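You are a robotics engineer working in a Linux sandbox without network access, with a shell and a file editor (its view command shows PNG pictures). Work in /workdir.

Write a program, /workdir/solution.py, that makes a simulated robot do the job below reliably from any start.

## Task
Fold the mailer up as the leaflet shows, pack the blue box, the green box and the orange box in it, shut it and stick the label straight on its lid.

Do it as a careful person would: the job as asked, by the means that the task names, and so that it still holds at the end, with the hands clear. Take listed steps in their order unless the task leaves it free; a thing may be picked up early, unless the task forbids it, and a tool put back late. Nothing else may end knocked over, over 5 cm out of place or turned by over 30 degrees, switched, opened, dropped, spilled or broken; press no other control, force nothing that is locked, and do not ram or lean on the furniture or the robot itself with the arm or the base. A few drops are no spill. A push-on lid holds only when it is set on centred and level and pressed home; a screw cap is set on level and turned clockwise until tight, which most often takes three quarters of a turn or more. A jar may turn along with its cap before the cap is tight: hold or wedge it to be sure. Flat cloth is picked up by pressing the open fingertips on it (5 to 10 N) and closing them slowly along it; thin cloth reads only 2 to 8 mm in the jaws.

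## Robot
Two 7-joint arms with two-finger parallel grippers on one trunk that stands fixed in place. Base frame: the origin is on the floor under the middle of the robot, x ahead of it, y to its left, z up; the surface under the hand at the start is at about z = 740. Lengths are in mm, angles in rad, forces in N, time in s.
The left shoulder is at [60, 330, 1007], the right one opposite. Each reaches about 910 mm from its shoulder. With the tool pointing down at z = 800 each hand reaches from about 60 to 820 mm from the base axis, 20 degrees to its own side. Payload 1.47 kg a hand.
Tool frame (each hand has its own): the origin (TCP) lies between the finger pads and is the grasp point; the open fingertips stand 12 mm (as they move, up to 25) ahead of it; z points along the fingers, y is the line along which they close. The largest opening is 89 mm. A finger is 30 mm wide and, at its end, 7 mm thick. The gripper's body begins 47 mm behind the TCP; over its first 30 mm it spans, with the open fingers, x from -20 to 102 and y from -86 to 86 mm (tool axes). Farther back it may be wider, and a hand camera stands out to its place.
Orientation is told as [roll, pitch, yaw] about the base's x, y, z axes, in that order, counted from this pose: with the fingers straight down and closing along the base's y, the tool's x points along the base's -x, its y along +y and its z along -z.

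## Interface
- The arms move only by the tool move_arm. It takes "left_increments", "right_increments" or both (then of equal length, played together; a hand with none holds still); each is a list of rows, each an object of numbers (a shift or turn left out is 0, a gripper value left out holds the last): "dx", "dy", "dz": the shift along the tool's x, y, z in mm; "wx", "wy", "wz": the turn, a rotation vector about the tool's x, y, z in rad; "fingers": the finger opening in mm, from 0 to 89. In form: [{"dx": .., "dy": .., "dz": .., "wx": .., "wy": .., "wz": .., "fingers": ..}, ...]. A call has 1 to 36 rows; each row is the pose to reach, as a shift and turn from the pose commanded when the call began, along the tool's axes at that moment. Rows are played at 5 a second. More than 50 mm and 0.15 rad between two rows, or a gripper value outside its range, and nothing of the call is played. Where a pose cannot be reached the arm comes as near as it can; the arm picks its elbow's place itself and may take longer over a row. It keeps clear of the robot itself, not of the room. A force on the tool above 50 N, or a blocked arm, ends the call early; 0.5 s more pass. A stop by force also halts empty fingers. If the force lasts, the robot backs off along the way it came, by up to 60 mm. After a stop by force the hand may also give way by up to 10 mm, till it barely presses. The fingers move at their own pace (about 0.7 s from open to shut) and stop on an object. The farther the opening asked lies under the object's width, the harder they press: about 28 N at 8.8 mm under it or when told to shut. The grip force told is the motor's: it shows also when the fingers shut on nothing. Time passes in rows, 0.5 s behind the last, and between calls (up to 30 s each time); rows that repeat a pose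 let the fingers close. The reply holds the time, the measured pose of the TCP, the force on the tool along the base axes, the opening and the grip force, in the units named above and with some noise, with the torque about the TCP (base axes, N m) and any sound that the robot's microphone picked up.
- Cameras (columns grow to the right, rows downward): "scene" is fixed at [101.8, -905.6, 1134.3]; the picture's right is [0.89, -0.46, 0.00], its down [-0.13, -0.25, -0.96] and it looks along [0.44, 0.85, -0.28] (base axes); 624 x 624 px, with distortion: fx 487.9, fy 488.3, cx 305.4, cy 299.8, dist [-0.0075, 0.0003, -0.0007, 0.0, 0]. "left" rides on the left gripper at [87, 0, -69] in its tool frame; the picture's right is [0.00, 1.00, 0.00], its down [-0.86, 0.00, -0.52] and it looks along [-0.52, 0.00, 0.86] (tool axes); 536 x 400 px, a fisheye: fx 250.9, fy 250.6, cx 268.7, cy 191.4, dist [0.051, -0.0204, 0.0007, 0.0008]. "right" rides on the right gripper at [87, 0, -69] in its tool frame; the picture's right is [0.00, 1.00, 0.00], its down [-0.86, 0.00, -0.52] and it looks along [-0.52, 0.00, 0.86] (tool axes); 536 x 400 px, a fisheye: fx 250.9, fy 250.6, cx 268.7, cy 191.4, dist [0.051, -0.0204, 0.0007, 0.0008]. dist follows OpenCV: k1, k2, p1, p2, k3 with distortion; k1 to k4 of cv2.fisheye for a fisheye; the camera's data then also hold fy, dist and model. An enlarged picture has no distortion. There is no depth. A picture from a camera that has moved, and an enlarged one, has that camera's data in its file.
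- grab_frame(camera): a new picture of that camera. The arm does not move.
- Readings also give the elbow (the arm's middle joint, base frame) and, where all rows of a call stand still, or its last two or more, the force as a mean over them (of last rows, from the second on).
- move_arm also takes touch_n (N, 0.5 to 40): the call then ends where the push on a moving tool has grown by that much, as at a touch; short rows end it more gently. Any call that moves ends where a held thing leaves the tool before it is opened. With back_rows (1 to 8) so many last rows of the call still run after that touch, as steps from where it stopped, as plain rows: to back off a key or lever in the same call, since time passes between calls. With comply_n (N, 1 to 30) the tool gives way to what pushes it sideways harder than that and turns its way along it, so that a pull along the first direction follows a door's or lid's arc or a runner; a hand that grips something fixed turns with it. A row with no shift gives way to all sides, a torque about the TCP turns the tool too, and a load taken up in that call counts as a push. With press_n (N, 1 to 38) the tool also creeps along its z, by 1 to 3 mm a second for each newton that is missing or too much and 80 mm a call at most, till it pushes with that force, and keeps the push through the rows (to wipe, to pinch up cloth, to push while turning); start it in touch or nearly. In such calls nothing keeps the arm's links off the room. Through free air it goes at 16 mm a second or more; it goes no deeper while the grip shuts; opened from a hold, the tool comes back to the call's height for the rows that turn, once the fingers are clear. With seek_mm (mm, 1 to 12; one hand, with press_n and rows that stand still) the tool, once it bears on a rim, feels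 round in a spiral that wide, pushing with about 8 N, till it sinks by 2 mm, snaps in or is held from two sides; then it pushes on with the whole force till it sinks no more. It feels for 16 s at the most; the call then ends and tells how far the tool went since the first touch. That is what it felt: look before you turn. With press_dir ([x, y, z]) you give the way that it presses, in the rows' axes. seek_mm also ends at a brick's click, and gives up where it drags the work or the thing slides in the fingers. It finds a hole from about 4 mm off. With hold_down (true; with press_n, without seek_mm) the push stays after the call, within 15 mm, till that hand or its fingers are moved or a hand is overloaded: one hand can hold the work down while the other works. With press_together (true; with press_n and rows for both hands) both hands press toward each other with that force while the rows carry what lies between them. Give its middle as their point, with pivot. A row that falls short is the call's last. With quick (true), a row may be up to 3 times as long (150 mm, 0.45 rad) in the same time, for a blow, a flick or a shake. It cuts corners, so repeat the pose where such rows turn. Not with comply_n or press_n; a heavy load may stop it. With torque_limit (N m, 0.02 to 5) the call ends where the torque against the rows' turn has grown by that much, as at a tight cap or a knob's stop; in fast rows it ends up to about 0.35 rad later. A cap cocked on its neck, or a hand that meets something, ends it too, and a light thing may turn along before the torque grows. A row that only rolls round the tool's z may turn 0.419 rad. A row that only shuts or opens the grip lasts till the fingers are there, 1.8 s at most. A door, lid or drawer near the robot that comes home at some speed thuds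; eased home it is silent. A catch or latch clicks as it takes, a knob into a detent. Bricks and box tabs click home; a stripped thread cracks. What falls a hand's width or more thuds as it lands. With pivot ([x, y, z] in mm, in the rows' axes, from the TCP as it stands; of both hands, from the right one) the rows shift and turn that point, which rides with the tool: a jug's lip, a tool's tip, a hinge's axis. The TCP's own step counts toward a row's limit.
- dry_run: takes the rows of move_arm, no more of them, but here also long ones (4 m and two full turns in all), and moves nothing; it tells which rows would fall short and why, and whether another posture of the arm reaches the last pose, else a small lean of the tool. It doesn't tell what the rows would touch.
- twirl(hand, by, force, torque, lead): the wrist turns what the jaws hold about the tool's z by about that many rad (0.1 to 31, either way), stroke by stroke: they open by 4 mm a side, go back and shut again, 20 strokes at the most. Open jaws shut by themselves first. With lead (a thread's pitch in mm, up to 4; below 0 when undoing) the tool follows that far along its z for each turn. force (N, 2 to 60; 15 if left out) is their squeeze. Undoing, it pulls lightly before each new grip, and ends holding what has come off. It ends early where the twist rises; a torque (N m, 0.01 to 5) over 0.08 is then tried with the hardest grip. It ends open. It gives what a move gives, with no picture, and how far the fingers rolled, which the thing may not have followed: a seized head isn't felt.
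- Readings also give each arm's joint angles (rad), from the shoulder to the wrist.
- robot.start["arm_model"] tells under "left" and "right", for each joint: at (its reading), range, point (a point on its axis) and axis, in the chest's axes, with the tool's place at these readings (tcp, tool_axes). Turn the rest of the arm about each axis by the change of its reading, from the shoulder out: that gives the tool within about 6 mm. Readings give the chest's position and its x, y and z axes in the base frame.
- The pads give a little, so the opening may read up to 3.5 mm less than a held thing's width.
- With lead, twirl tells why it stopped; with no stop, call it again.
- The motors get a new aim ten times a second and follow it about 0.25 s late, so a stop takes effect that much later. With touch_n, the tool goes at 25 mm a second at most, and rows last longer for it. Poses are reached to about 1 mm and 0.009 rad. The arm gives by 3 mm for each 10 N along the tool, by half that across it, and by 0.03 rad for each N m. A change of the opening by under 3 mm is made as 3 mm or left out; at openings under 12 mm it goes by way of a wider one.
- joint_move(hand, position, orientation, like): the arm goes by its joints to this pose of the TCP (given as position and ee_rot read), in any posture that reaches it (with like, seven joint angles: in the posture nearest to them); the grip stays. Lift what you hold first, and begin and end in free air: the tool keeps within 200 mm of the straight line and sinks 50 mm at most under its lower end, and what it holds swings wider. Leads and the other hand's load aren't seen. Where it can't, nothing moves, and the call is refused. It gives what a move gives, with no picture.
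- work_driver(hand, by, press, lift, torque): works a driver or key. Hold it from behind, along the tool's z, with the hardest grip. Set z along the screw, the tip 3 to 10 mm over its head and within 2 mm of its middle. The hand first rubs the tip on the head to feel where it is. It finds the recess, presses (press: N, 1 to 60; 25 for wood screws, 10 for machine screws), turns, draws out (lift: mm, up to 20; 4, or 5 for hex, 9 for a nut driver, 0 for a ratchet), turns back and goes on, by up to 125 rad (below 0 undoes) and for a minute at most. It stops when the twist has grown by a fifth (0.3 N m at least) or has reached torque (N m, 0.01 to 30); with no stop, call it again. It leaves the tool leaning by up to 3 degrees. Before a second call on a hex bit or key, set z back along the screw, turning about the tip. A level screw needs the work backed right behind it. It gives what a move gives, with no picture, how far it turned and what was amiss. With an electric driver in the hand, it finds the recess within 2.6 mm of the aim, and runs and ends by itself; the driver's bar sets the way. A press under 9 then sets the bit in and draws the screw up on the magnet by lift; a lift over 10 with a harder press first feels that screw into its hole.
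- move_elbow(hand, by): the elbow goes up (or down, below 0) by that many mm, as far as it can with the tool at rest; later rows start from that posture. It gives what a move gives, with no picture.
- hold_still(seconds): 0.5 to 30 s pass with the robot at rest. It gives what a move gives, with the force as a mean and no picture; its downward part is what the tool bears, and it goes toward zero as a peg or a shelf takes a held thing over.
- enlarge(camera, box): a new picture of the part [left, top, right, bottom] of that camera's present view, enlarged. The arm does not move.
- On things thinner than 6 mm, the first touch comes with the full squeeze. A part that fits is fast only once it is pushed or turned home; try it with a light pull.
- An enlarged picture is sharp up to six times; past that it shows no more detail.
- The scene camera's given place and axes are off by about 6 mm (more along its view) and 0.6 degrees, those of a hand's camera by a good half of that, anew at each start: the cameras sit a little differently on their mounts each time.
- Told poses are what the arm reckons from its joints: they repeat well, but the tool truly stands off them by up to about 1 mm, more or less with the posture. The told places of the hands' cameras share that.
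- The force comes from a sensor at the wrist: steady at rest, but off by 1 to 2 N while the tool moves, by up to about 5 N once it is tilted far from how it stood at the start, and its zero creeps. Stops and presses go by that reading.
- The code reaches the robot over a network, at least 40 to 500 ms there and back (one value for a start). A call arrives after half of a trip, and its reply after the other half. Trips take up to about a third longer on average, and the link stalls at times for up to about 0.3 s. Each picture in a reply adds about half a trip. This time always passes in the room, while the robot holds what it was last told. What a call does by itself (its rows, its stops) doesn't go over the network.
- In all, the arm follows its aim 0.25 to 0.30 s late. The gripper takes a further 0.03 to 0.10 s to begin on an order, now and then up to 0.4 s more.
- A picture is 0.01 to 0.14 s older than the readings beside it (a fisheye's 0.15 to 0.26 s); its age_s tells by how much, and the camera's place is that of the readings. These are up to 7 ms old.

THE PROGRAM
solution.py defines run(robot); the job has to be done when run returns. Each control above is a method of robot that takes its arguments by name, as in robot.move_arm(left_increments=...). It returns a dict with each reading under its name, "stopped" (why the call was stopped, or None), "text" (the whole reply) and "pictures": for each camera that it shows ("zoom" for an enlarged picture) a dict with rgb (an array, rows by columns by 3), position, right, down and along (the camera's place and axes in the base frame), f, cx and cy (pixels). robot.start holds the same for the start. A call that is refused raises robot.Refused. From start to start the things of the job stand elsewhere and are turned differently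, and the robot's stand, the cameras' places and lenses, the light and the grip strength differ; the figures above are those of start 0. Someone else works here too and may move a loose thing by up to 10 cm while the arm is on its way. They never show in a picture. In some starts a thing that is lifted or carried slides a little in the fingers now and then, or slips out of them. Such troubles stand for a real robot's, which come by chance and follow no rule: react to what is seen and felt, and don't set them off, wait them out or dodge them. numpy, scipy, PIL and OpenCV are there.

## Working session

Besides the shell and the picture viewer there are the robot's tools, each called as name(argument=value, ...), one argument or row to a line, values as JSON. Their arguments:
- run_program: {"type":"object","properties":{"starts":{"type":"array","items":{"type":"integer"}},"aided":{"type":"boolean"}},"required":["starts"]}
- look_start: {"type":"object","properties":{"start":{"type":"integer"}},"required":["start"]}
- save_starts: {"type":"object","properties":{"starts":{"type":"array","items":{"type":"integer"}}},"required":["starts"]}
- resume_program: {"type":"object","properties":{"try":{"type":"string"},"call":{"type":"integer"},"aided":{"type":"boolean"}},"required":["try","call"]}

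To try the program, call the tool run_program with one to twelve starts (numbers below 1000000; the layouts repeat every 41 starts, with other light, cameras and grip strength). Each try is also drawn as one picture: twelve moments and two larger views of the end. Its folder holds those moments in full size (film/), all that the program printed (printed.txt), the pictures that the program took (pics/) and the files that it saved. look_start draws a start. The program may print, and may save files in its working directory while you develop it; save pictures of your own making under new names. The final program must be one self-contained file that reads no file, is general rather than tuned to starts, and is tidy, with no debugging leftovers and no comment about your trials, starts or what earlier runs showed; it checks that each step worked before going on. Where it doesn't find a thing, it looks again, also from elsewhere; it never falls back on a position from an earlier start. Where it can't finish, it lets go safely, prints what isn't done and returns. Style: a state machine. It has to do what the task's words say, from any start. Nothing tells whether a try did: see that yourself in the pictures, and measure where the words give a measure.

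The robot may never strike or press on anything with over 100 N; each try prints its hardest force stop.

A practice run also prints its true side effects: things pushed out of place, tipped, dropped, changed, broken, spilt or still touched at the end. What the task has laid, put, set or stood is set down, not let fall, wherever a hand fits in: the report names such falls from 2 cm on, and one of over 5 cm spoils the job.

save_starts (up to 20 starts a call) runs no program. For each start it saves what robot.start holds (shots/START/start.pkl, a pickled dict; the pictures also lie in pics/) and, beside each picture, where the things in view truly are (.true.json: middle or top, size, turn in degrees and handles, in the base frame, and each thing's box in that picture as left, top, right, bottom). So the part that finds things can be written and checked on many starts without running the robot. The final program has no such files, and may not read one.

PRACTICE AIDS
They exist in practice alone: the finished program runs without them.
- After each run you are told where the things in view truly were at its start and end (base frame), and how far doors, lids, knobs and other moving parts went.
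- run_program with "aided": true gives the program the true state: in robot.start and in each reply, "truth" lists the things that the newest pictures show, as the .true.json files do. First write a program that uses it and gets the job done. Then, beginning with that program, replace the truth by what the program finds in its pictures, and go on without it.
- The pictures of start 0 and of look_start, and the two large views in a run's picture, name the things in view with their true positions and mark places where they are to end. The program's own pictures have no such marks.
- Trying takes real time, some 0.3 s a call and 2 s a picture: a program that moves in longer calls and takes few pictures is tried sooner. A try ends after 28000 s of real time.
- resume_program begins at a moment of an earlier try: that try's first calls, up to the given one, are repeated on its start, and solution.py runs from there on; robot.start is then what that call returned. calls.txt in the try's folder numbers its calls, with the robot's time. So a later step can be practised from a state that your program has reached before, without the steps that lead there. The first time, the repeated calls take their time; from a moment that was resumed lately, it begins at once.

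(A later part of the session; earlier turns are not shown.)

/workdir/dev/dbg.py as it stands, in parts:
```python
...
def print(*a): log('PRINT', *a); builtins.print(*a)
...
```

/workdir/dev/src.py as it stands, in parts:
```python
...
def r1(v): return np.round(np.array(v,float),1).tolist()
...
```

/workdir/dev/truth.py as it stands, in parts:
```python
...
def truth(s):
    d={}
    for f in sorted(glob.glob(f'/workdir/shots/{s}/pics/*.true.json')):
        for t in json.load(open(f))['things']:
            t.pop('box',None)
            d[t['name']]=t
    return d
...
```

```bash
cd /workdir && sed -n 330,600p dev/src/d_job.py
```

```text
    def fold_front_ear(self, side):
        """One hand holds the front wall, a finger of the other sweeps its ear round."""
        hands, worker = self.hands, HAND[side]
        self.locate(worker)
        self.retire(worker)
        self.hold_front(-side, 86)
        start, *sweep = [pose.on(side) for pose in (round_front_ear(0, 20), *map(round_front_ear, range(0, 166, 15)))]
        hands.fly(worker, start.up(110), start, *sweep)
        hands.go(worker, start, *sweep, *sweep[-1:] * 10, step=7)
        hands.go(worker, *[round_front_ear(angle, 3).on(side) for angle in range(150, 60, -15)],
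                 round_front_ear(70, 5).up(90).on(side))
        self.angles[worker + ' front ear'] = 90
        hands.go(OTHER[worker], front_grip(83).on(-side))
        self.release(OTHER[worker], 30)

    def raise_back(self):
        """Raise the back wall by the tuck flap, then take it over by its left ear. The left hand keeps it upright."""
        hands = self.hands
        self.locate('left')
        self.retire('left')
        self.hold_front(1, 91)
        if self.angles.get('back', 0) < 20:
            arc = [tuck_grip(angle).on(-1) for angle in np.linspace(0, 90, 23)]
            self.grab_flap('left', 'tuck', -1, *arc)
            bent = [arc[-1].about(TUCK_HINGE, turn(X, -angle)) for angle in range(0, 36, 5)]
            hands.go('left', *arc, *bent, *bent[-1:] * 20, *bent[::-1], *arc[:11:-1])
            self.angles.update(back=40, tuck=10)
            hands.grip('left', 30)
            hands.go('left', hands.at('left').shift(0, -10, 45))
        self.locate('left', ('back', 'lid', 'tuck'), alone=False)
        arc = [back_ear_grip(angle).on(-1) for angle in np.linspace(self.angles['back'], 91, 12)]
        self.take('left', arc[0], 36, 3, 'back ear', arc[-1])
        hands.go('left', *arc, arc[-1].up(-1))
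        self.angles.update(front=89, back=90, lid=0)
        hands.go('right', front_grip(86))
        self.release('right', 24, 45)
        self.roll_side(1)

    def roll_side(self, side):
        """Roll a side strip over the ears and press its tab home, while the other hand holds the far side."""
        hands, worker, holder = self.hands, HAND[side], HAND[-side]
        held = hands.at(holder)

        def go(*poses, **options):
            hands.go(worker, *[pose.on(side) for pose in poses], **options)

        def tilt(*angles):
            return [held.about(vec(-93.2 * side, 0, 0), turn(Y, -side * angle)) for angle in angles]

        hands.fly(worker, *[pose.on(side) for pose in (
            under_strip(255, 28), behind_strip(50), behind_strip(80), on_inner_wall(85), over_side(84, 14))])
        hands.go(holder, *tilt(3, 6, 9, 11, 11))
        go(under_strip(229, 26), step=8)
        hands.go(holder, *tilt(8, 5, 2, 0), held.up(-2))
        go(*map(behind_strip, range(20, 81, 4)), *map(on_inner_wall, (*range(0, 86, 10), 85)))
        x, _, z = on_inner_wall(85).back(-reach(0)).p
        go(*[over_side(x, z, x + gap) for gap in (10, 20, 30, 40, 50, 60, 60)], *[over_side(x, z, x + 60) for z in (78, 72, 66)],
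           *[over_side(*point) for point in ((42, 58), (45, 50), (50, 42), (55, 36), (60, 32), (65, 30), (70, 28))],
           *[over_side(x, 28, 96) for x in (75, 80, 84, 85, 85)], side_grip(16, 27, 26))
        self.angles.update({worker + ' outer': 90, worker + ' top': 90, worker + ' inner': 90})
        self.seat_tab(worker)

    def seat_tab(self, hand):
        """Press on the double wall with the palm. Squeezing it under that load leads the tab to its slot."""
        hands, clicks = self.hands, self.hands.clicks
        for _ in range(5):
            self.pinch(hand, 7, 13, 'side wall')
            hands.grip(hand, 14)
            hands.go(hand, hands.at(hand).up(22 - hands.at(hand).back(-reach(14)).p[2]), step=2)
            for _ in range(8):
                if hands.force(hand)[2] > (15 if hands.clicks > clicks else 22):
                    break
                hands.go(hand, hands.at(hand).up(-1.5))
            if hands.clicks > clicks:
                break
        else:
            raise Trouble(f'the {hand} tab has not clicked home')
        hands.go(hand, hands.place(hand).up(18).jaws(14))
        self.release(OTHER[hand], 30)
        self.release(hand, 26)

    def fold_left_side(self):
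        self.locate('left')
        self.retire('left')
        self.take('right', side_grip(16, 44, 26), 28, 9, 'side wall')
        self.hands.go('right', side_grip(16, 42, 26))
        self.roll_side(-1)

    # ------------------------------------------------------------ packing and shutting

    def slide_tray(self):
        """Bring the tray to where the hands can lean toward the robot."""
        self.locate('left')
        places = [Frame(460, y, -90) for y in range(30, 81, 10)]
        goal = max(places, key=lambda place: min(clearance(self.room, place.points((93, 0, 0)))[0], 110) - place.y / 200)
        grip = side_grip(-8, 50, 21).on(-1)
        end = self.mailer.into(goal.out(grip.up(1)))
        self.take('left', grip, 30, 9, 'side wall', end)
        self.hands.go('left', grip.up(1), end, step=12, angle=0.05)
        self.mailer = goal
        self.release('left', 26)

    def pack(self, name):
        self.locate('left')
        self.carry(name, Frame(SLOTS[name], 0, 90), 95, np.sign(SLOTS[name]) * -18, 270)
        self.packed.append(name)

    def hold_side(self, side):
        self.locate(HAND[-side])
        self.retire(HAND[-side])
        grip = side_grip(-10, 53, 35).on(side)
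        self.take(HAND[side], grip, 30, 9, 'side wall')
        self.hands.go(HAND[side], grip.up(-5))

    def fold_tuck(self):
        """Bend the tuck flap in only so far that it still springs against the front wall and holds the lid shut."""
        self.hold_side(-1)
        start, sweep = behind_tuck(0).shift(0, 14, 0), [behind_tuck(angle) for angle in range(6, 119, 8)]
        self.hands.fly('right', start.up(40), *sweep)
        self.hands.go('right', start, *sweep, *sweep[-1:] * 3, *sweep[:3:-1], behind_tuck(40).up(60))
        self.angles['tuck'] = 55
        self.retire('right')
        self.fold_wing(1, held=True)

    def fold_wing(self, side, held=False):
        hands, worker = self.hands, HAND[side]
        if not held:
            self.hold_side(-side)
        start, sweep = behind_wing(0, 12), [behind_wing(angle).on(side) for angle in range(0, 171, 10)]
        hands.fly(worker, start.shift(90, 0, 60).on(side), *sweep[::4])
        hands.go(worker, start.shift(40, 0, 0).on(side), start.on(side), *sweep, *[behind_wing(170, -6).on(side)] * 12)
        away = behind_wing(80, 10).back(60)
        hands.go(worker, *sweep[:7:-1], away.on(side), away.shift(60, 0, 80).on(side))
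        self.angles[worker + ' wing'] = 92
        hands.go(OTHER[worker], hands.at(OTHER[worker]).up(5))
        self.release(OTHER[worker], 26)

    def shut(self):
        """Lead lid and tuck flap down between two pads while the other hand bears on the rim, then press the lid home."""
        hands = self.hands
        self.locate('left')
        self.retire('left')
        hands.fly('right', on_rim(0).back(70), on_rim(0))
        hands.go('right', on_rim(-20), on_rim(-4))
        hands.go('right', on_rim(8), step=3)
        down = [behind_lid(vec(0, 55, z), 8, gap) for z, gap in (*[(z, 36) for z in range(225, 169, -5)], (165, 38), (160, 39))]
        lead = [astride_lid(angle) for angle in (*range(0, 51, 5), 53, 56, 59, 62)]
        follow = [behind_lid(lid_point(angle, 65), -lean, gap) for angle, lean, gap in (
            (62, 28, 55), (62, 20, 70), (66, 17, 70), (70, 15, 70), (75, 13, 70), (80, 12, 70), (84, 12, 70))]
        hands.fly('left', *[pose.on(-1) for pose in (down[0], lead[0], lead[-1], follow[-1])])
        for stage in (down, lead, follow):
            hands.go('left', *[pose.on(-1) for pose in (*stage, stage[-1])])
        hands.go('left', hands.at('left').up(40))
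        self.angles.update(lid=90, tuck=90)
        hands.go('right', on_rim(-30), on_rim(-30).back(60))
        hands.grip('left', 0)
        hands.go('left', *[pose.on(-1) for pose in (
            on_lid(80).up(15), *map(on_lid, (80, 84, 88, 92)), *[on_lid(92).up(-4)] * 25, on_lid(92).up(80))])

    # ------------------------------------------------------------ the label

    def stick_label(self):
        """Take the label by its free end, lay its far end on the lid, press that down and wipe the rest on."""
        hands = self.hands
        self.locate('left')
        self.retire('left')
        self.seek_label()
        lay = [(0, 6, 86), (0, 6, 42), (0, 6, 36), (0, 4, 30), (0, 2, 24), (0, 1, 19)]

        def way(grip):
            taken = [grip.back(55).up(-8), grip.back(25).up(-4), grip, grip.shift(0, -2, 16), grip.shift(0, -6, 46), grip.shift(0, -24, 100)]
            return ([hands.frame.into(self.label.out(pose)) for pose in taken]
                    + [LABEL_SPOT.out(grip.shift(*step)) for step in lay])

        options = []
        for hand, camera, swing in itertools.product(OTHER, (0, 180), (0, 30, -30, 55, -55)):
            path = way(label_grip(camera, swing))
            wrist = np.array([path[0].back(distance).p for distance in range(0, 260, 20)])
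            if np.maximum(abs(wrist[:, :2]) - (95, 55), 0).max(1).min() > 65:
                options.append((hand, [path[0].above(), *path], abs(swing) / 40))
        costs = [hands.effort(hand, path)[0] + dislike for hand, path, dislike in options]
        hand, (_, *path), _ = options[int(np.argmin(costs))]
        helper = OTHER[hand]
        self.retire(helper)
        hands.fly(hand, path[0].jaws(16).up(25), *path)
        hands.go(hand, *[pose.jaws(16) for pose in path[:3]], step=12)
        self.pinch(hand, 0.15, 3, 'label')
        self.carrier = hand
        hands.go(hand, *path[3:6], step=5)
        hands.go(hand, *path[6:8], step=20, angle=0.1)
        hands.go(hand, *path[8:], step=3)

        def dab(y, z):
            return LABEL_SPOT.out(tips(vec(0, y, z), aim(0, -10, 5)).on(SIDE[hand]))

        hands.fly(helper, dab(18, LID_Z + 30), dab(-28, LID_Z))
        hands.go(helper, dab(18, LID_Z + 4), dab(18, LID_Z - 3), step=3)
        self.carrier = None
        hands.grip(hand, 10)
        last = path[-1].jaws(10)
        hands.go(hand, last.shift(0, -9, 2), last.shift(0, -25, 5), step=3)
        hands.go(hand, last.shift(0, -55, 27), last.shift(0, -55, 120))
        hands.go(helper, dab(-28, LID_Z - 4), dab(30, LID_Z - 3), dab(30, LID_Z + 40), step=5)
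        for hand in OTHER:
            self.retire(hand)


# ---------------------------------------------------------------- the state machine

STATES = {
    'survey the table': (Job.survey,),
    'make room': (Job.clear,),
    'fold the front wall and the tuck flap': (Job.fold_ends,),
    'fold the right back ear': (Job.fold_back_ear, 1),
    'fold the left back ear': (Job.fold_back_ear, -1),
    'fold the right front ear': (Job.fold_front_ear, 1),
    'fold the left front ear': (Job.fold_front_ear, -1),
    'raise the back wall and lock the right side': (Job.raise_back,),
    'lock the left side': (Job.fold_left_side,),
    'slide the tray out': (Job.slide_tray,),
    'pack the green box': (Job.pack, 'green'),
    'pack the orange box': (Job.pack, 'orange'),
    'pack the blue box': (Job.pack, 'blue'),
    'fold in the tuck flap and the right wing': (Job.fold_tuck,),
    'fold in the left wing': (Job.fold_wing, -1),
    'shut the lid': (Job.shut,),
    'stick the label on': (Job.stick_label,),
}


def work(job, state):
    """Run the states from this one on. A step returns None when it is done, 'again', or the state to go back to."""
    order = list(STATES)
    visits, failures = dict.fromkeys(order, 0), dict.fromkeys(order, 0)
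    while state:
        step, *arguments = STATES[state]
        visits[state] += 1
        try:
            outcome = step(job, *arguments)
        except Trouble as trouble:
            print(f'Trying to {state}: {trouble}.')
            job.let_go()
            failures[state] += 1
            outcome = 'again'
        if outcome is None:
            state = dict(zip(order, order[1:])).get(state)
        elif failures[state] > 3 or visits[state] > 12:
            print('Not done: ' + ', '.join(order[order.index(state):]) + '.')
            return
        elif outcome != 'again':
            state = outcome


def run(robot):
    work(Job(robot), next(iter(STATES)))
```

```bash
cd /workdir && cat dev/dbg.py dev/mk.sh dev/last.sh dev/mont.py dev/src.py; cat dev/mock.py
```

```text
# ---- debugging wrapper (not part of the final program)
import builtins, time as _time, traceback, pickle
_log = open('log.txt', 'w'); _tr = open('trace.txt', 'w')
def log(*a): builtins.print(*a, file=_log, flush=True); builtins.print('##', *a, file=_tr, flush=True)
def print(*a): log('PRINT', *a); builtins.print(*a)
def r1(v): return np.round(np.array(v, float), 1).tolist()
def r0(v): return np.round(np.array(v, float)).astype(int).tolist()
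class Spy:
    def __init__(s, robot, n=0): s.r = robot; s.n = n; s.truth = {}; s.seen = []; s.t = 0; s.job = None; s.peak = 0; s.scene = (robot.start.get('pictures') or {}).get('scene'); s.note(robot.start)
    def note(s, r):
        s.t = r.get('time_s', s.t)
        if r.get('truth'):
            s.seen = [t['name'] for t in r['truth']]; s.truth.update({t['name']: t for t in r['truth']})
    def __getattr__(s, k):
        f = getattr(s.r, k)
        if k in ('start', 'Refused'): return f
        def call(*a, **o):
            s.n += 1
            try: r = f(*a, **o)
            except s.r.Refused as e: log('  REFUSED #%d' % s.n, k, str(e)[:150]); raise
            s.note(r)
            if k in ('move_arm', 'joint_move', 'hold_still'):
                notes = [l for l in r['text'].split('\n') if l and not l.startswith(('left_', 'right_', 'chest', 'time_s', 'stops so far')) and 'allow a turn' not in l]
                F = s.job.hands.frame if s.job else TABLE; w = [fr.name + ':%d' % fr.lineno for fr in traceback.extract_stack() if fr.name in dir(Job)][-1:]
                builtins.print('#%d t%.0f' % (s.n, s.t), k[0], *w, *['%s%s p%s F%s g%.1f/%.0f' % (h[0], '*' if h + '_increments' in o or o.get('hand') == h else '', r1(F.local(np.array(r[h + '_position']) - TABLE_Z * Z)), r0(F.R.T @ r[h + '_contact_force']), r[h + '_finger_gap'], r[h + '_finger_force']) for h in ('left', 'right')], *notes, file=_tr, flush=True)
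                s.peak = max(s.peak, *[np.linalg.norm(r[h + '_contact_force']) for h in OTHER])
                if notes and 'as was asked' not in str(r['stopped']) and 'left the tool' not in str(r['stopped']): log('  NOTE #%d' % s.n, k, *w, str(notes)[:200])
            return r
        return call
    def angles(s):
        sh = lambda n: ''.join(w[0] for w in n.split()[1:]) if n != 'mailer lid' else 'lid'
        return ' '.join('%s=%.0f' % (sh(n), s.truth[n]['now']) for n in sorted(s.seen) if 'now' in s.truth[n] and abs(s.truth[n]['now']) > 2.5)
    def frame(s, n='mailer'):
        m = s.truth.get(n); return Frame(*m['centre'][:2], m['yaw']) if n in s.seen else None
    def zoom(s, p, half=170):
        if s.scene is None: s.scene = s.grab_frame(camera='scene')['pictures']['scene']
        c = s.scene; d = p + TABLE_Z * Z - c['position']; z = d @ c['along']; u = vec(d @ c['right'], d @ c['down']) * c['f'] / z + (c['cx'], c['cy'])
        h = min(300, half * c['f'] / z); u = np.clip(u, h, 623 - h)
        s.enlarge(camera='scene', box=[int(u[0] - h), int(u[1] - h), int(u[0] + h), int(u[1] + h)])
_spot, _fit, _last = spot_mailer, fit_mailer, {}
def spot_mailer(*a, **o): r = _spot(*a, **o); _last['score'] = r[0]; return r
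def fit_mailer(*a, **o): r = _fit(*a, **o); _last['n'] = r[2]; return r
_measure = Job.measure
def measure(job, views, free=(), **o):
    ok = _measure(job, views, free, **o); s = job.robot; t = s.frame()
    builtins.print('## look #%d' % s.n, ok, '%.2f' % _last['score'], _last['n'], 'err', t and r1([*t.local(job.mailer.origin)[:2], wrap(job.mailer.yaw - t.yaw)]), {k: round(job.angles.get(k, 0)) for k in free} or '', s.angles(), file=_tr, flush=True)
    if not ok or free or (t and (t.off(job.mailer)[0] > 2.5 or t.off(job.mailer)[1] > 1.6)): log('  look #%d' % s.n, ok, '%.2f' % _last['score'], _last['n'], t and r1([*t.local(job.mailer.origin)[:2], wrap(job.mailer.yaw - t.yaw)]), {k: round(job.angles.get(k, 0)) for k in free} or '', s.angles() if free else '')
    open('state%03d.txt' % s.n, 'w').write(repr((None, dump(job))))
    return ok
Job.measure = measure
STOP = None; ZOOM = True
class Halt(Exception): pass
def _wrap(name, f):
    def g(job, *a):
        s = job.robot; s.peak = 0
        if name == STOP: raise Halt()
        pickle.dump((name, {k: v for k, v in job.__dict__.items() if k not in ('robot', 'hands')}, job.hands.aim, job.hands.frame), open('state%03d.pkl' % s.n, 'wb'), fix_imports=False) if 0 else open('state%03d.txt' % s.n, 'w').write(repr((name, dump(job))))
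        n0 = s.n
        try: return f(job, *a)
        finally:
            if ZOOM and job.mailer and f not in (Job.survey, Job.clear): s.zoom(job.mailer.points((0, 40, 50)), 220)
            log('%s #%d-%d t%.0f F%.0f' % (name[-22:], n0, s.n, s.t, s.peak), s.angles(), r0(s.frame() or job.mailer or 0))
    return g
def dump(job):
    import zlib, base64
    L = lambda f: f and [float(v) for v in f]
    return dict(mounts={h: m.tolist() for h, m in job.mounts.items()}, mailer=L(job.mailer), label=L(job.label), goal=L(job.goal), angles={k: float(v) for k, v in job.angles.items()},
                boxes={k: (L(f), e.tolist()) for k, (f, e) in job.boxes.items()}, packed=job.packed,
                room=None if job.room is None else base64.b64encode(zlib.compress(np.packbits(job.room == 0).tobytes())).decode(), gaps={h: float(job.hands.aim[h].gap) for h in OTHER})
def restore(job, d):
    import zlib, base64
    for h in OTHER: job.mounts[h][:] = d['mounts'][h]; job.hands.aim[h] = job.hands.aim[h].jaws(d['gaps'][h])
    for k in ('mailer', 'label', 'goal'): setattr(job, k, d[k] and Frame(*d[k]))
    job.angles, job.packed = d['angles'], d['packed']; job.boxes = {k: [Frame(*f), np.array(e)] for k, (f, e) in d['boxes'].items()}
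    sh = ROOM.grid.shape[:2]
    if d['room']: job.room = distances(np.unpackbits(np.frombuffer(zlib.decompress(base64.b64decode(d['room'])), np.uint8))[:sh[0] * sh[1]].reshape(sh))
RESUME = None; EXPERIMENT = None
def show(job, tag, p=None, half=110):
    s = job.robot; s.zoom(job.mailer.points((0, 0, 50) if p is None else p), half); log(tag, '#%d' % s.n, 'clicks', job.hands.clicks, s.angles(), r1(s.frame() or 0), *[(h[0], r1(job.hands.place(h).back(-reach(job.hands.gap(h))).p), r0(job.hands.force(h)), job.hands.gap(h)) for h in OTHER if job.hands.place(h).p[2] < 280])
def run(robot):
    for k, (f, *a) in list(STATES.items()): STATES[k] = (_wrap(k, f), *a)
    spy = Spy(robot, RESUME[0] if RESUME else 0); job = spy.job = Job(spy); state = next(iter(STATES))
    if RESUME: state = RESUME[1]; restore(job, RESUME[2])
    try:
        if EXPERIMENT: job.hands.frame = job.mailer; state = EXPERIMENT(job)
        work(job, state)
    except Halt: pass
    except Exception: log(traceback.format_exc()[-900:])
    log('END t%.0f #%d' % (spy.t, spy.n), {n.split()[0]: r0([*spy.frame().local(vec(*spy.truth[n]['centre']) - TABLE_Z * Z), wrap(spy.truth[n]['yaw'] - spy.frame().yaw)]) for n in spy.seen if n.endswith(' box') or n == 'label'} if spy.frame() else '')
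import json
_view = Job.view; _looks = open('looks.jsonl', 'w')
def view(job, hand):
    v = _view(job, hand); s = job.robot; L = lambda f: f and [float(x) for x in f]
    builtins.print(json.dumps(dict(n=s.n, by=[fr.name for fr in traceback.extract_stack() if fr.name in dir(Job)], hand=hand, gap=job.hands.gap(hand), mount=L(list(v.mount)), place=L(list(v.place)), guess=L(job.mailer), angles={k: float(a) for k, a in job.angles.items()},
        truth={k: [*t['centre'], t.get('now', t.get('yaw'))] for k, t in s.truth.items() if k in s.seen and 'centre' in t})), file=_looks, flush=True)
    return v
Job.view = view
WATCH = None
_go = Hands.go
def _watched(s, hand, *poses, **o):
    fr = traceback.extract_stack()[-2]
    if not WATCH or not (fr.name in WATCH[0] or fr.lineno in WATCH[0]) or len(poses) < WATCH[1]: return _go(s, hand, *poses, **o)
    for i in range(0, len(poses), WATCH[1]):
        r = _go(s, hand, *poses[i:i + WATCH[1]], **o); show(s.robot.job, '%s:%d+%d' % (fr.name, fr.lineno, i), *WATCH[2:])
    return r
Hands.go = _watched
#!/bin/bash
# mk.sh [STOP state|-] [run call]   builds solution.py with the debug wrapper; state = last stateNNN.txt at or before call
cd /workdir; cat dev/src/*.py dev/dbg.py > solution.py
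[ -n "$1" ] && [ "$1" != - ] && echo "STOP = [k for k in STATES if '$1' in k][0]" >> solution.py
if [ -n "$2" ]; then f=$(ls runs/$2/state*.txt | awk -v n=$3 '{k=$0; sub(/.*state/,"",k); if (k+0<=n) f=$0} END{print f}'); echo "RESUME = ($3, *$(cat $f))" >> solution.py; fi
[ -f dev/extra.py ] && cat dev/extra.py >> solution.py
python -m pyflakes solution.py 2>/dev/null | grep -v redefinition | head; python -c "exec(open('/workdir/solution.py').read().replace(\"open('log.txt', 'w')\",'0').replace(\"open('trace.txt', 'w')\",'0').replace(\"open('looks.jsonl', 'w')\",'0'))"
#!/bin/bash
d=$(ls -d /workdir/runs/* | sort -V | tail -1); echo $d; cat $d/log.txt | cut -c1-${1:-220}
import sys,glob
from PIL import Image, ImageDraw
def mont(files,out,cols=3,w=520):
    ims=[Image.open(f).convert('RGB') for f in files]
    h=max(int(i.size[1]*w/i.size[0]) for i in ims)
    M=Image.new('RGB',(w*min(cols,len(ims)),h*((len(ims)+cols-1)//cols)))
    for k,(i,f) in enumerate(zip(ims,files)):
        i=i.resize((w,int(i.size[1]*w/i.size[0])),Image.LANCZOS); ImageDraw.Draw(i).text((3,3),f.split('/')[-1][:-4],fill=(255,0,0)); M.paste(i,((k%cols)*w,(k//cols)*h))
    M.save(out)
if __name__=='__main__':
    # mont.py run pattern cols w [from:to]
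    run=sorted(glob.glob('/workdir/runs/*'),key=lambda s:int(s.split('/')[-1].split('_')[0]))[-1] if sys.argv[1]=='-' else glob.glob(f'/workdir/runs/{sys.argv[1]}*')[0]
    fs=sorted(f for f in glob.glob(f'{run}/pics/*{sys.argv[2]}*.png') if '/000_' not in f)
    if len(sys.argv)>5: fs=eval(f'fs[{sys.argv[5]}]') if ':' in sys.argv[5] else [fs[int(i)] for i in sys.argv[5].split(',')]
    print(run,len(fs)); mont(fs,'/workdir/dev/m.png',int(sys.argv[3]),int(sys.argv[4]))
import glob
def source(): return ''.join(open(f).read() for f in sorted(glob.glob('/workdir/dev/src/*.py')))
exec(source())
import json, pickle, time
from PIL import Image
from truth import truth, start
def pic(path):
    c=json.load(open(path.replace('.png','.json'))); c['rgb']=np.array(Image.open(path).convert('RGB'))
    for k in ('position','right','down','along','dist'): c[k]=np.array(c[k])
    return c
def r1(v): return np.round(np.array(v,float),1).tolist()
def save(ims,cols,path='/workdir/dev/o.png'):
    ims=list(ims)
    while len(ims)%cols: ims.append(ims[0]*0)
    Image.fromarray(np.vstack([np.hstack(ims[i:i+cols]) for i in range(0,len(ims),cols)]).astype(np.uint8)).save(path)
"""kinematic dry run of the whole job: python mock.py [-c] starts..."""
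import sys, traceback
from src import *
import src as M, g2
from multiprocessing import Pool
CHECK='-c' in sys.argv
class Mock:
    class Refused(Exception): pass
    def __init__(s,n):
        s.start=start(n); s.q={h:np.array(s.start[h+'_joint angles']) for h in OTHER}; s.g={h:89. for h in OTHER}; s.t=0; s.n=0; s.out=[]; s.job=None; s.seen=set()
        s.P={h:s.fk(h) for h in OTHER}
    def mir(s,h,q): return q if h=='right' else Pose(MIRROR@q.p,MIRROR@q.R@MIRROR,q.gap)
    def fk(s,h): p,R,_,_=chain(s.q[h][None]); return s.mir(h,Pose(p[0],R[0],0))
    def reply(s,text=''):
        r={'text':text,'stopped':None}; s.n+=1
        for h in OTHER:
            q=s.P[h]; r.update({h+'_position':q.p+TABLE_Z*Z,h+'_ee_rot':Rotation.from_matrix(q.R@DOWN).as_euler('xyz'),h+'_finger_gap':s.g[h],h+'_finger_force':20,h+'_contact_force':np.zeros(3),h+'_joint angles':s.q[h].tolist()})
        return r
    def where(s): return ([fr.name+':%d'%fr.lineno for fr in traceback.extract_stack() if fr.name in dir(Job) and fr.name not in('go','take','release','look','view','retire','locate')] or ['?'])[-1]
    def say(s,key,*a):
        if key not in s.seen: s.seen.add(key); s.out.append(' '.join(map(str,(*key,*a))))
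    def move_arm(s,**o):
        base=dict(s.P); rows={h:o[h+'_increments'] for h in OTHER if h+'_increments' in o}; n=len(next(iter(rows.values()))); assert 1<=n<=36
        for i in range(n):
            for h,v in rows.items():
                r=v[i]; b=base[h]; q=Pose(b.p+b.R@vec(r['dx'],r['dy'],r['dz']),b.R@Rotation.from_rotvec([r['wx'],r['wy'],r['wz']]).as_matrix(),r['fingers'])
                assert between(s.P[h],q,50,0.15)==1
                Q,e=solve(s.q[h][None],s.mir(h,q),5); s.q[h]=Q[0]; s.P[h]=q; s.g[h]=r['fingers']
                if e[0]>3: s.say((s.where(),h,'short'),round(e[0]),np.round(Q[0],1))
            a,b=balls(s.q['right'][None])[0],balls(s.q['left'][None])[0]@MIRROR; D=np.linalg.norm(a[:,None]-b,axis=-1)-RADII[:,None]-RADII
            if D[:14].min()<10 or D[:,:14].min()<10: s.say((s.where(),'arms'),round(D.min()))
            if CHECK and (i%2 or i==n-1):
                PP={h:s.P[h]._replace(gap=s.g[h]) for h in OTHER}
                if np.linalg.norm(PP['left'].p-PP['right'].p)<330 and g2.apart(*PP.values())<15: s.say((s.where(),'hands'),g2.apart(*PP.values()))
                for h in rows:
                    if PP[h].p[2]<300 and s.job.mailer:
                        for c in g2.chk(s.job.mailer.into(PP[h]),s.job.angles,lim=3):
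                            if c[:2] not in('f+','f-') or '-f' in sys.argv: s.say((s.where(),h[0],c.split()[0]))
        s.t+=n*.2+.7; return s.reply()
    def joint_move(s,hand,position,like,orientation):
        q=Pose(np.array(position)-TABLE_Z*Z,Rotation.from_euler('xyz',orientation).as_matrix()@DOWN,0); Q,e=solve(np.array([like]),s.mir(hand,q),10)
        if e[0]>2: raise s.Refused()
        s.q[hand]=Q[0]; s.P[hand]=q; s.t+=4; s.jm=getattr(s,'jm',0)+1; return s.reply()
class V: card=np.zeros((4,4)); project=staticmethod(lambda p:p[...,:2])
def one(n):
    t=truth(n); F=lambda k:Frame(*t[k]['centre'][:2],t[k]['yaw']); r=Mock(n); r.start=r.reply(); job=r.job=Job(r); H=job.hands
    def survey(j):
        j.mailer=F('mailer'); j.label=F('label'); j.boxes={b:[F(b+' box'),BOXES[b][0]] for b in BOXES}
        j.room=distances(ROOM.paint([footprint(j.label,-38,38,-38,115)])|(ROOM.grid[...,0]<180)|(ROOM.grid[...,0]>880)|(ROOM.grid[...,1]>560)); j.goal=work_place(j.room)
    def measure(*a,**o): H.frame=job.mailer; return True
    STATES['survey the table']=(survey,); job.view=lambda h:V; job.measure=measure; job.find_box=job.find_label=lambda *a:True
    def pinch(h,a,b,w): H.grip(h,0); H.clicks+=1
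    job.pinch=pinch; H.press=lambda h,p,f:H.go(h,p); H.feel=lambda h,p:H.go(h,p)*0; H.force=lambda h:vec(0,0,20*(r.where().startswith('roll')))
    g=H.grip; H.grip=lambda h,x:g(h,x)+(3 if r.where().startswith('carry') else 0)
    M.print=lambda *a:r.out.append(' '.join(a)); t0=time.time()
    try: run=M.work(job,'survey the table')
    except Exception: r.out.append(traceback.format_exc()[-700:])
    return '%d t%.0f n%d jm%d cpu%.0f  '%(n,r.t,r.n,r.jm,time.time()-t0)+'; '.join(r.out)
if __name__=='__main__':
    S=[int(a) for a in sys.argv[1:] if a[0]!='-'] or range(40)
    with Pool(2) as p:
        for x in p.imap(one,S): print(x,flush=True)
```

```bash
cd /workdir && cat dev/t17.py dev/t18.py; cat dev/g2.py; cat dev/truth.py; ls runs | tail -12; cat runs/065*/log.txt | tail -20; grep -n "stick_label" runs/065*/trace.txt | cut -c1-200 | tail -30
```

```text
from src import *
import geo,g2
from multiprocessing import Pool
class Fake:
    def __init__(s,n): s.start=start(n)
def grip(cam,sw,pitch): return tips(vec(0,-26-5*abs(sin(sw)),LABEL_Z+4),turn(X,90-pitch)@turn(Y,sw)@turn(Z,cam)@DOWN)
def one(n):
    t=truth(n); L=Frame(*t['label']['centre'][:2],t['label']['yaw']); H=Hands(Fake(n)); M=H.frame=Frame(460,30,-90); out=[]
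    for pitch in (20,30):
      R=[]
      for hand,cam,sw in itertools.product(OTHER,(0,180),(0,25,50,70)):
        sw*=SIDE[hand]
        g=grip(cam,sw,pitch); pick=[M.into(L.out(q)) for q in (g.back(55),g,g.shift(0,-24,100))]; g=grip(cam,sw,25); lay=[LABEL_SPOT.out(g.shift(*d)) for d in ((0,6,86),(0,6,32),(0,-34,45),(0,-34,140))]
        c=H.effort(hand,pick+lay)[0]
        if c<8: R.append((round(c+abs(sw)/40,1),hand[0],cam,sw))
      R.sort(); out.append(', '.join(' '.join(map(str,r)) for r in R[:2]))
    return n,[int(v) for v in L],*out
for P in (20,30):
  for cam in (0,180):
    for sw in (0,25,50,70,-25,-50,-70):
      g=grip(cam,sw,P).jaws(16); h=geo.hand(tuple(g)); k=min(h,key=lambda k:h[k][:,2].min())
      print(P,cam,sw,k,round(h[k][:,2].min()),end=' ; ')
    print()
with Pool(2) as p:
    for r in p.imap(one,[0,1,3,5,6,8,11,12,14,17,21,22,23,26,28,30,31,32,35]): print(*r,sep=' | ')
from src import *
import geo,g2
ang={'front':90,'back':90,'lid':91,'tuck':88}
for h in ('left','right'): ang.update({h+' '+k:90 for k in ('front ear','back ear','wing','outer','top','inner')})
def lay(g,P,sink): return g.about(LABEL_BEND,turn(X,25-P)).shift(0,53-53*cos(P),12+53*sin(P)-sink)
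for sw in (70,60,-70,-60,-45):
  for cam in (0,180):
    g=label_grip(cam,sw); out=[]
    for P in (30,35,40,45):
        c=g2.chk(LABEL_SPOT.out(lay(g,P,3).jaws(10)),ang,lim=20); out.append(min(c,key=lambda s:int(s.split()[1])) if c else '-')
    print(sw,cam,out)
from src import *
import geo
NAME={'front':'fw','back':'bw','lid':'lid','tuck':'tf'}
for h in 'rl':
    for a,b in (('front ear','fe'),('back ear','be'),('wing','lw'),('outer','ow'),('top','wt'),('inner','iw')): NAME[{'r':'right ','l':'left '}[h]+a]=h+b
def chk(q,ang,other=None,lim=8,skip=()): return geo.check(tuple(q),{NAME.get(k,k):v for k,v in ang.items()},other and tuple(other),lim,skip)
def apart(a,b):
    A=np.vstack(list(geo.hand(tuple(a)).values()))[::2]; B=np.vstack(list(geo.hand(tuple(b)).values()))[::2]
    return round(geo.cKDTree(A).query(B)[0].min())
import json,glob,pickle
def truth(s):
    d={}
    for f in sorted(glob.glob(f'/workdir/shots/{s}/pics/*.true.json')):
        for t in json.load(open(f))['things']:
            t.pop('box',None)
            d[t['name']]=t
    return d
def start(s): return pickle.load(open(f'/workdir/shots/{s}/start.pkl','rb'))
058_start17
058_start4
059_start10
059_start2
059_start4
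059_start5
060_start4
061_start4
062_start4
063_start4
064_start4
065_start4
  look #486 True 0.82 261 [0.4, 2.7, 0.2]  
shut:1511+0 #498 clicks 0 bw=89 fw=90 llw=94 rbe=90 riw=95 rlw=94 row=90 rwt=85 tf=50 [461.0, 29.0, -91.0] ('r', [98.8, 23.3, 59.6], [3, -3, 14], 31.5) ('l', [-0.5, 37.7, 207.1], [1, -1, 1], 35.7)
shut:1511+5 #500 clicks 0 bw=90 fw=90 llw=94 lid=3 rbe=90 riw=95 rlw=94 row=90 rwt=85 tf=66 [461.0, 29.0, -91.0] ('r', [98.7, 23.2, 59.6], [3, -3, 13], 31.5) ('l', [-0.0, 36.6, 182.3], [1, -1, 2], 36.1)
shut:1511+10 #502 clicks 0 bw=90 llw=94 lwt=89 lid=6 rbe=90 riw=95 rlw=94 row=90 rwt=85 tf=112 [461.0, 29.0, -91.0] ('r', [98.7, 23.3, 59.6], [3, -3, 13], 31.5) ('l', [0.2, 34.4, 155.7], [1, -2, 5], 39.5)
shut:1511+15 #504 clicks 0 bw=91 llw=94 lwt=88 lid=19 rbe=90 riw=95 rlw=94 row=90 rwt=85 tf=117 [461.0, 29.0, -91.0] ('r', [98.7, 23.3, 59.6], [3, -3, 13], 31.5) ('l', [-0.3, 4.1, 137.1], [1, 0, 4], 40.3)
shut:1511+20 #506 clicks 0 fw=90 llw=94 lwt=88 lid=45 rbe=90 riw=95 rlw=94 row=90 rwt=85 tf=117 [461.0, 29.0, -91.0] ('r', [98.9, 23.3, 59.5], [2, -2, 13], 31.5) ('l', [0.4, -16.7, 108.0], [2, -2, 3], 44.1)
shut:1511+25 #508 clicks 0 fw=89 llw=94 lwt=88 lid=57 rbe=90 riw=95 rlw=94 row=90 rwt=85 tf=108 [461.0, 29.0, -91.0] ('r', [98.9, 23.3, 59.5], [3, -3, 13], 31.5) ('l', [-0.5, -27.8, 91.7], [2, 3, 2], 55.5)
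shut:1511+30 #510 clicks 0 fw=89 llw=94 lid=77 rbe=90 rfe=90 riw=95 rlw=94 row=90 rwt=85 tf=100 [461.0, 29.0, -91.0] ('r', [98.9, 23.3, 59.3], [2, -2, 14], 31.9) ('l', [0.3, -46.0, 77.7], [1, 0, 3], 69.9)
shut:1511+35 #512 clicks 0 fw=89 lwt=88 lid=80 rbe=90 rfe=90 riw=95 rlw=94 row=90 rwt=85 tf=99 [461.0, 29.0, -91.0] ('r', [98.9, 23.4, 59.3], [4, -3, 16], 31.9) ('l', [0.5, -47.0, 112.7], [2, -1, 0], 69.5)
shut:1515+0 #516 clicks 0 bw=91 fw=89 lfe=90 llw=94 lwt=88 lid=90 riw=95 rlw=94 rwt=85 tf=89 [461.0, 29.0, -91.0] ('r', [148.8, 21.8, 125.9], [1, 0, 0], 29.6) ('l', [0.2, -33.6, 71.9], [3, 0, 2], 0.0)
shut:1515+5 #518 clicks 0 bw=91 fw=89 lfe=90 llw=94 lwt=88 lid=92 riw=95 rlw=94 rwt=85 tf=88 [461.0, 29.0, -91.0] ('r', [148.8, 21.7, 126.0], [1, 0, 0], 29.6) ('l', [-0.4, -33.4, 70.1], [0, -3, 8], 0.0)
shut:1515+10 #520 clicks 0 bw=91 fw=89 lfe=90 llw=94 lwt=88 lid=92 riw=95 rlw=94 rwt=85 tf=88 [461.0, 29.0, -91.0] ('r', [148.8, 21.7, 126.0], [1, -1, 0], 29.6) ('l', [-0.4, -33.4, 70.1], [0, -3, 8], 0.0)
shut:1515+15 #522 clicks 0 bw=91 fw=89 lfe=90 llw=94 lwt=88 lid=92 riw=95 rlw=94 rwt=85 tf=88 [461.0, 29.0, -91.0] ('r', [148.7, 21.7, 126.0], [1, -1, 0], 29.6) ('l', [-0.4, -33.4, 70.1], [0, -3, 8], 0.0)
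shut:1515+20 #524 clicks 0 bw=91 fw=89 llw=94 lwt=88 lid=92 rfe=90 riw=95 rlw=94 rwt=85 tf=88 [461.0, 29.0, -91.0] ('r', [148.7, 21.7, 126.0], [1, 0, 0], 29.6) ('l', [-0.4, -33.3, 70.1], [0, -3, 8], 0.0)
shut:1515+25 #526 clicks 0 bw=91 fw=89 llw=94 lwt=88 lid=92 rfe=90 riw=95 rlw=94 rwt=85 tf=88 [461.0, 29.0, -91.0] ('r', [148.7, 21.7, 126.0], [1, 0, 0], 29.6) ('l', [-0.3, -33.3, 70.1], [0, -3, 8], 0.0)
shut:1515+30 #528 clicks 0 fw=89 lwt=88 lid=92 rbe=90 rfe=90 riw=95 rlw=94 row=90 rwt=85 tf=88 [461.0, 29.0, -91.0] ('r', [148.8, 21.8, 125.9], [1, 0, 0], 29.6) ('l', [0.1, -34.5, 150.5], [1, -1, 0], 0.0)
shut the lid #478-529 t1019 F17 fw=89 llw=94 lwt=88 lid=92 rbe=90 riw=95 rlw=94 row=90 rwt=85 tf=88 [461, 29, -91]
END t1019 #529 {'blue': [-290, 240, 8, -95], 'green': [52, -1, 11, -89], 'orange': [-53, 1, 11, -90], 'label': [318, -10, 60, -32]}
```

```bash
cd /workdir/dev && python - <<'E'
from src import *
for n in range(40):
    t=truth(n); l=t['label']; m=t['mailer']
    print(n, r1(l['centre'][:2]), round(l['yaw']), '| mailer', r1(m['centre'][:2]), round(m['yaw']), end='   ' if n%2==0 else '\n')
print(json.dumps(truth(4)['label'])[:900]); print([k for k in truth(4)])
E
```

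```text
0 [330.0, -302.0] -73 | mailer [548.0, 49.0] -75   1 [446.0, -440.0] -70 | mailer [494.0, -115.0] -33
2 [483.0, -234.0] -122 | mailer [397.0, 21.0] -94   3 [566.0, -365.0] -68 | mailer [378.0, -86.0] -112
4 [445.0, -289.0] -123 | mailer [456.0, 66.0] -86   5 [476.0, -427.0] -60 | mailer [449.0, -124.0] 123
6 [359.0, -365.0] -116 | mailer [423.0, -71.0] -83   7 [525.0, -218.0] -110 | mailer [430.0, 51.0] 165
8 [493.0, -439.0] -75 | mailer [334.0, -147.0] -108   9 [600.0, -429.0] -125 | mailer [439.0, -26.0] -113
10 [436.0, -304.0] -122 | mailer [642.0, 75.0] 108   11 [434.0, -390.0] -90 | mailer [508.0, -95.0] 7
12 [474.0, -331.0] -63 | mailer [434.0, 20.0] -87   13 [464.0, -349.0] -117 | mailer [358.0, -124.0] -96
14 [384.0, -440.0] -90 | mailer [506.0, -58.0] 160   15 [540.0, -253.0] -108 | mailer [403.0, 83.0] -106
16 [487.0, -250.0] -91 | mailer [443.0, 128.0] 156   17 [445.0, -469.0] -99 | mailer [553.0, -28.0] -140
18 [550.0, -299.0] -101 | mailer [584.0, 103.0] -35   19 [458.0, -471.0] -103 | mailer [478.0, -91.0] 159
20 [606.0, -277.0] -129 | mailer [485.0, 66.0] -113   21 [290.0, -414.0] -105 | mailer [416.0, -112.0] -47
22 [486.0, -436.0] -90 | mailer [447.0, -53.0] -114   23 [650.0, -397.0] -65 | mailer [557.0, -158.0] -31
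24 [268.0, -373.0] -120 | mailer [512.0, -38.0] -94   25 [550.0, -260.0] -87 | mailer [640.0, 14.0] 53
26 [380.0, -357.0] -92 | mailer [509.0, -77.0] 93   27 [254.0, -280.0] -107 | mailer [518.0, 43.0] -96
28 [484.0, -440.0] -90 | mailer [549.0, -107.0] -45   29 [365.0, -305.0] -93 | mailer [604.0, 1.0] 175
30 [384.0, -340.0] -90 | mailer [457.0, 5.0] -180   31 [268.0, -369.0] -72 | mailer [507.0, -55.0] 170
32 [412.0, -359.0] -93 | mailer [549.0, -23.0] -63   33 [368.0, -401.0] -115 | mailer [470.0, -177.0] -47
34 [390.0, -419.0] -123 | mailer [345.0, -142.0] -101   35 [617.0, -434.0] -63 | mailer [450.0, -102.0] -95
36 [520.0, -445.0] -108 | mailer [585.0, -248.0] 45   37 [567.0, -165.0] -94 | mailer [450.0, 59.0] -104
38 [422.0, -353.0] -124 | mailer [464.0, -34.0] -50   39 [528.0, -329.0] -76 | mailer [379.0, -92.0] -65
{"name": "label", "centre": [445.0, -289.0, 800.0], "size": [56.0, 76.0, 0.0], "yaw": -123.0, "tilt": 0, "foot_top_z": [800.0, 801.0]}
['mailer', 'blue box', 'mailer inside', 'green box', 'orange box', 'label', 'mailer right outer wall', 'mailer right wall top', 'mailer right front ear', 'mailer right back ear', 'mailer right inner wall', 'mailer front wall', 'mailer back wall', 'mailer right lid wing', 'mailer lid', 'mailer left front ear']
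```

```bash
cd /workdir && ls runs/063_start4 | grep -v state; grep -l -i "thud" runs/06*/trace.txt; grep -i -h "thud" runs/06*/trace.txt | cut -c1-330; cat runs/064_start4/printed.txt | tail -20; nproc; free -g
```

```text
calls.txt
film
film.png
log.txt
pics
printed.txt
solution.py
trace.txt
runs/063_start4/trace.txt
#420 t817 m carry:1245 l* p[-270.6, 15.8, 125.8] F[2, -1, 0] g38.0/0 r p[480.3, -121.1, 340.3] F[0, 1, 0] g88.5/0 heard: thud stopped in row 30 (left hand): the held thing left the tool; the commanded pose is now the measured one
2
               total        used        free      shared  buff/cache   available
Mem:               3           0           3           0           0           3
Swap:              0           0           0
```

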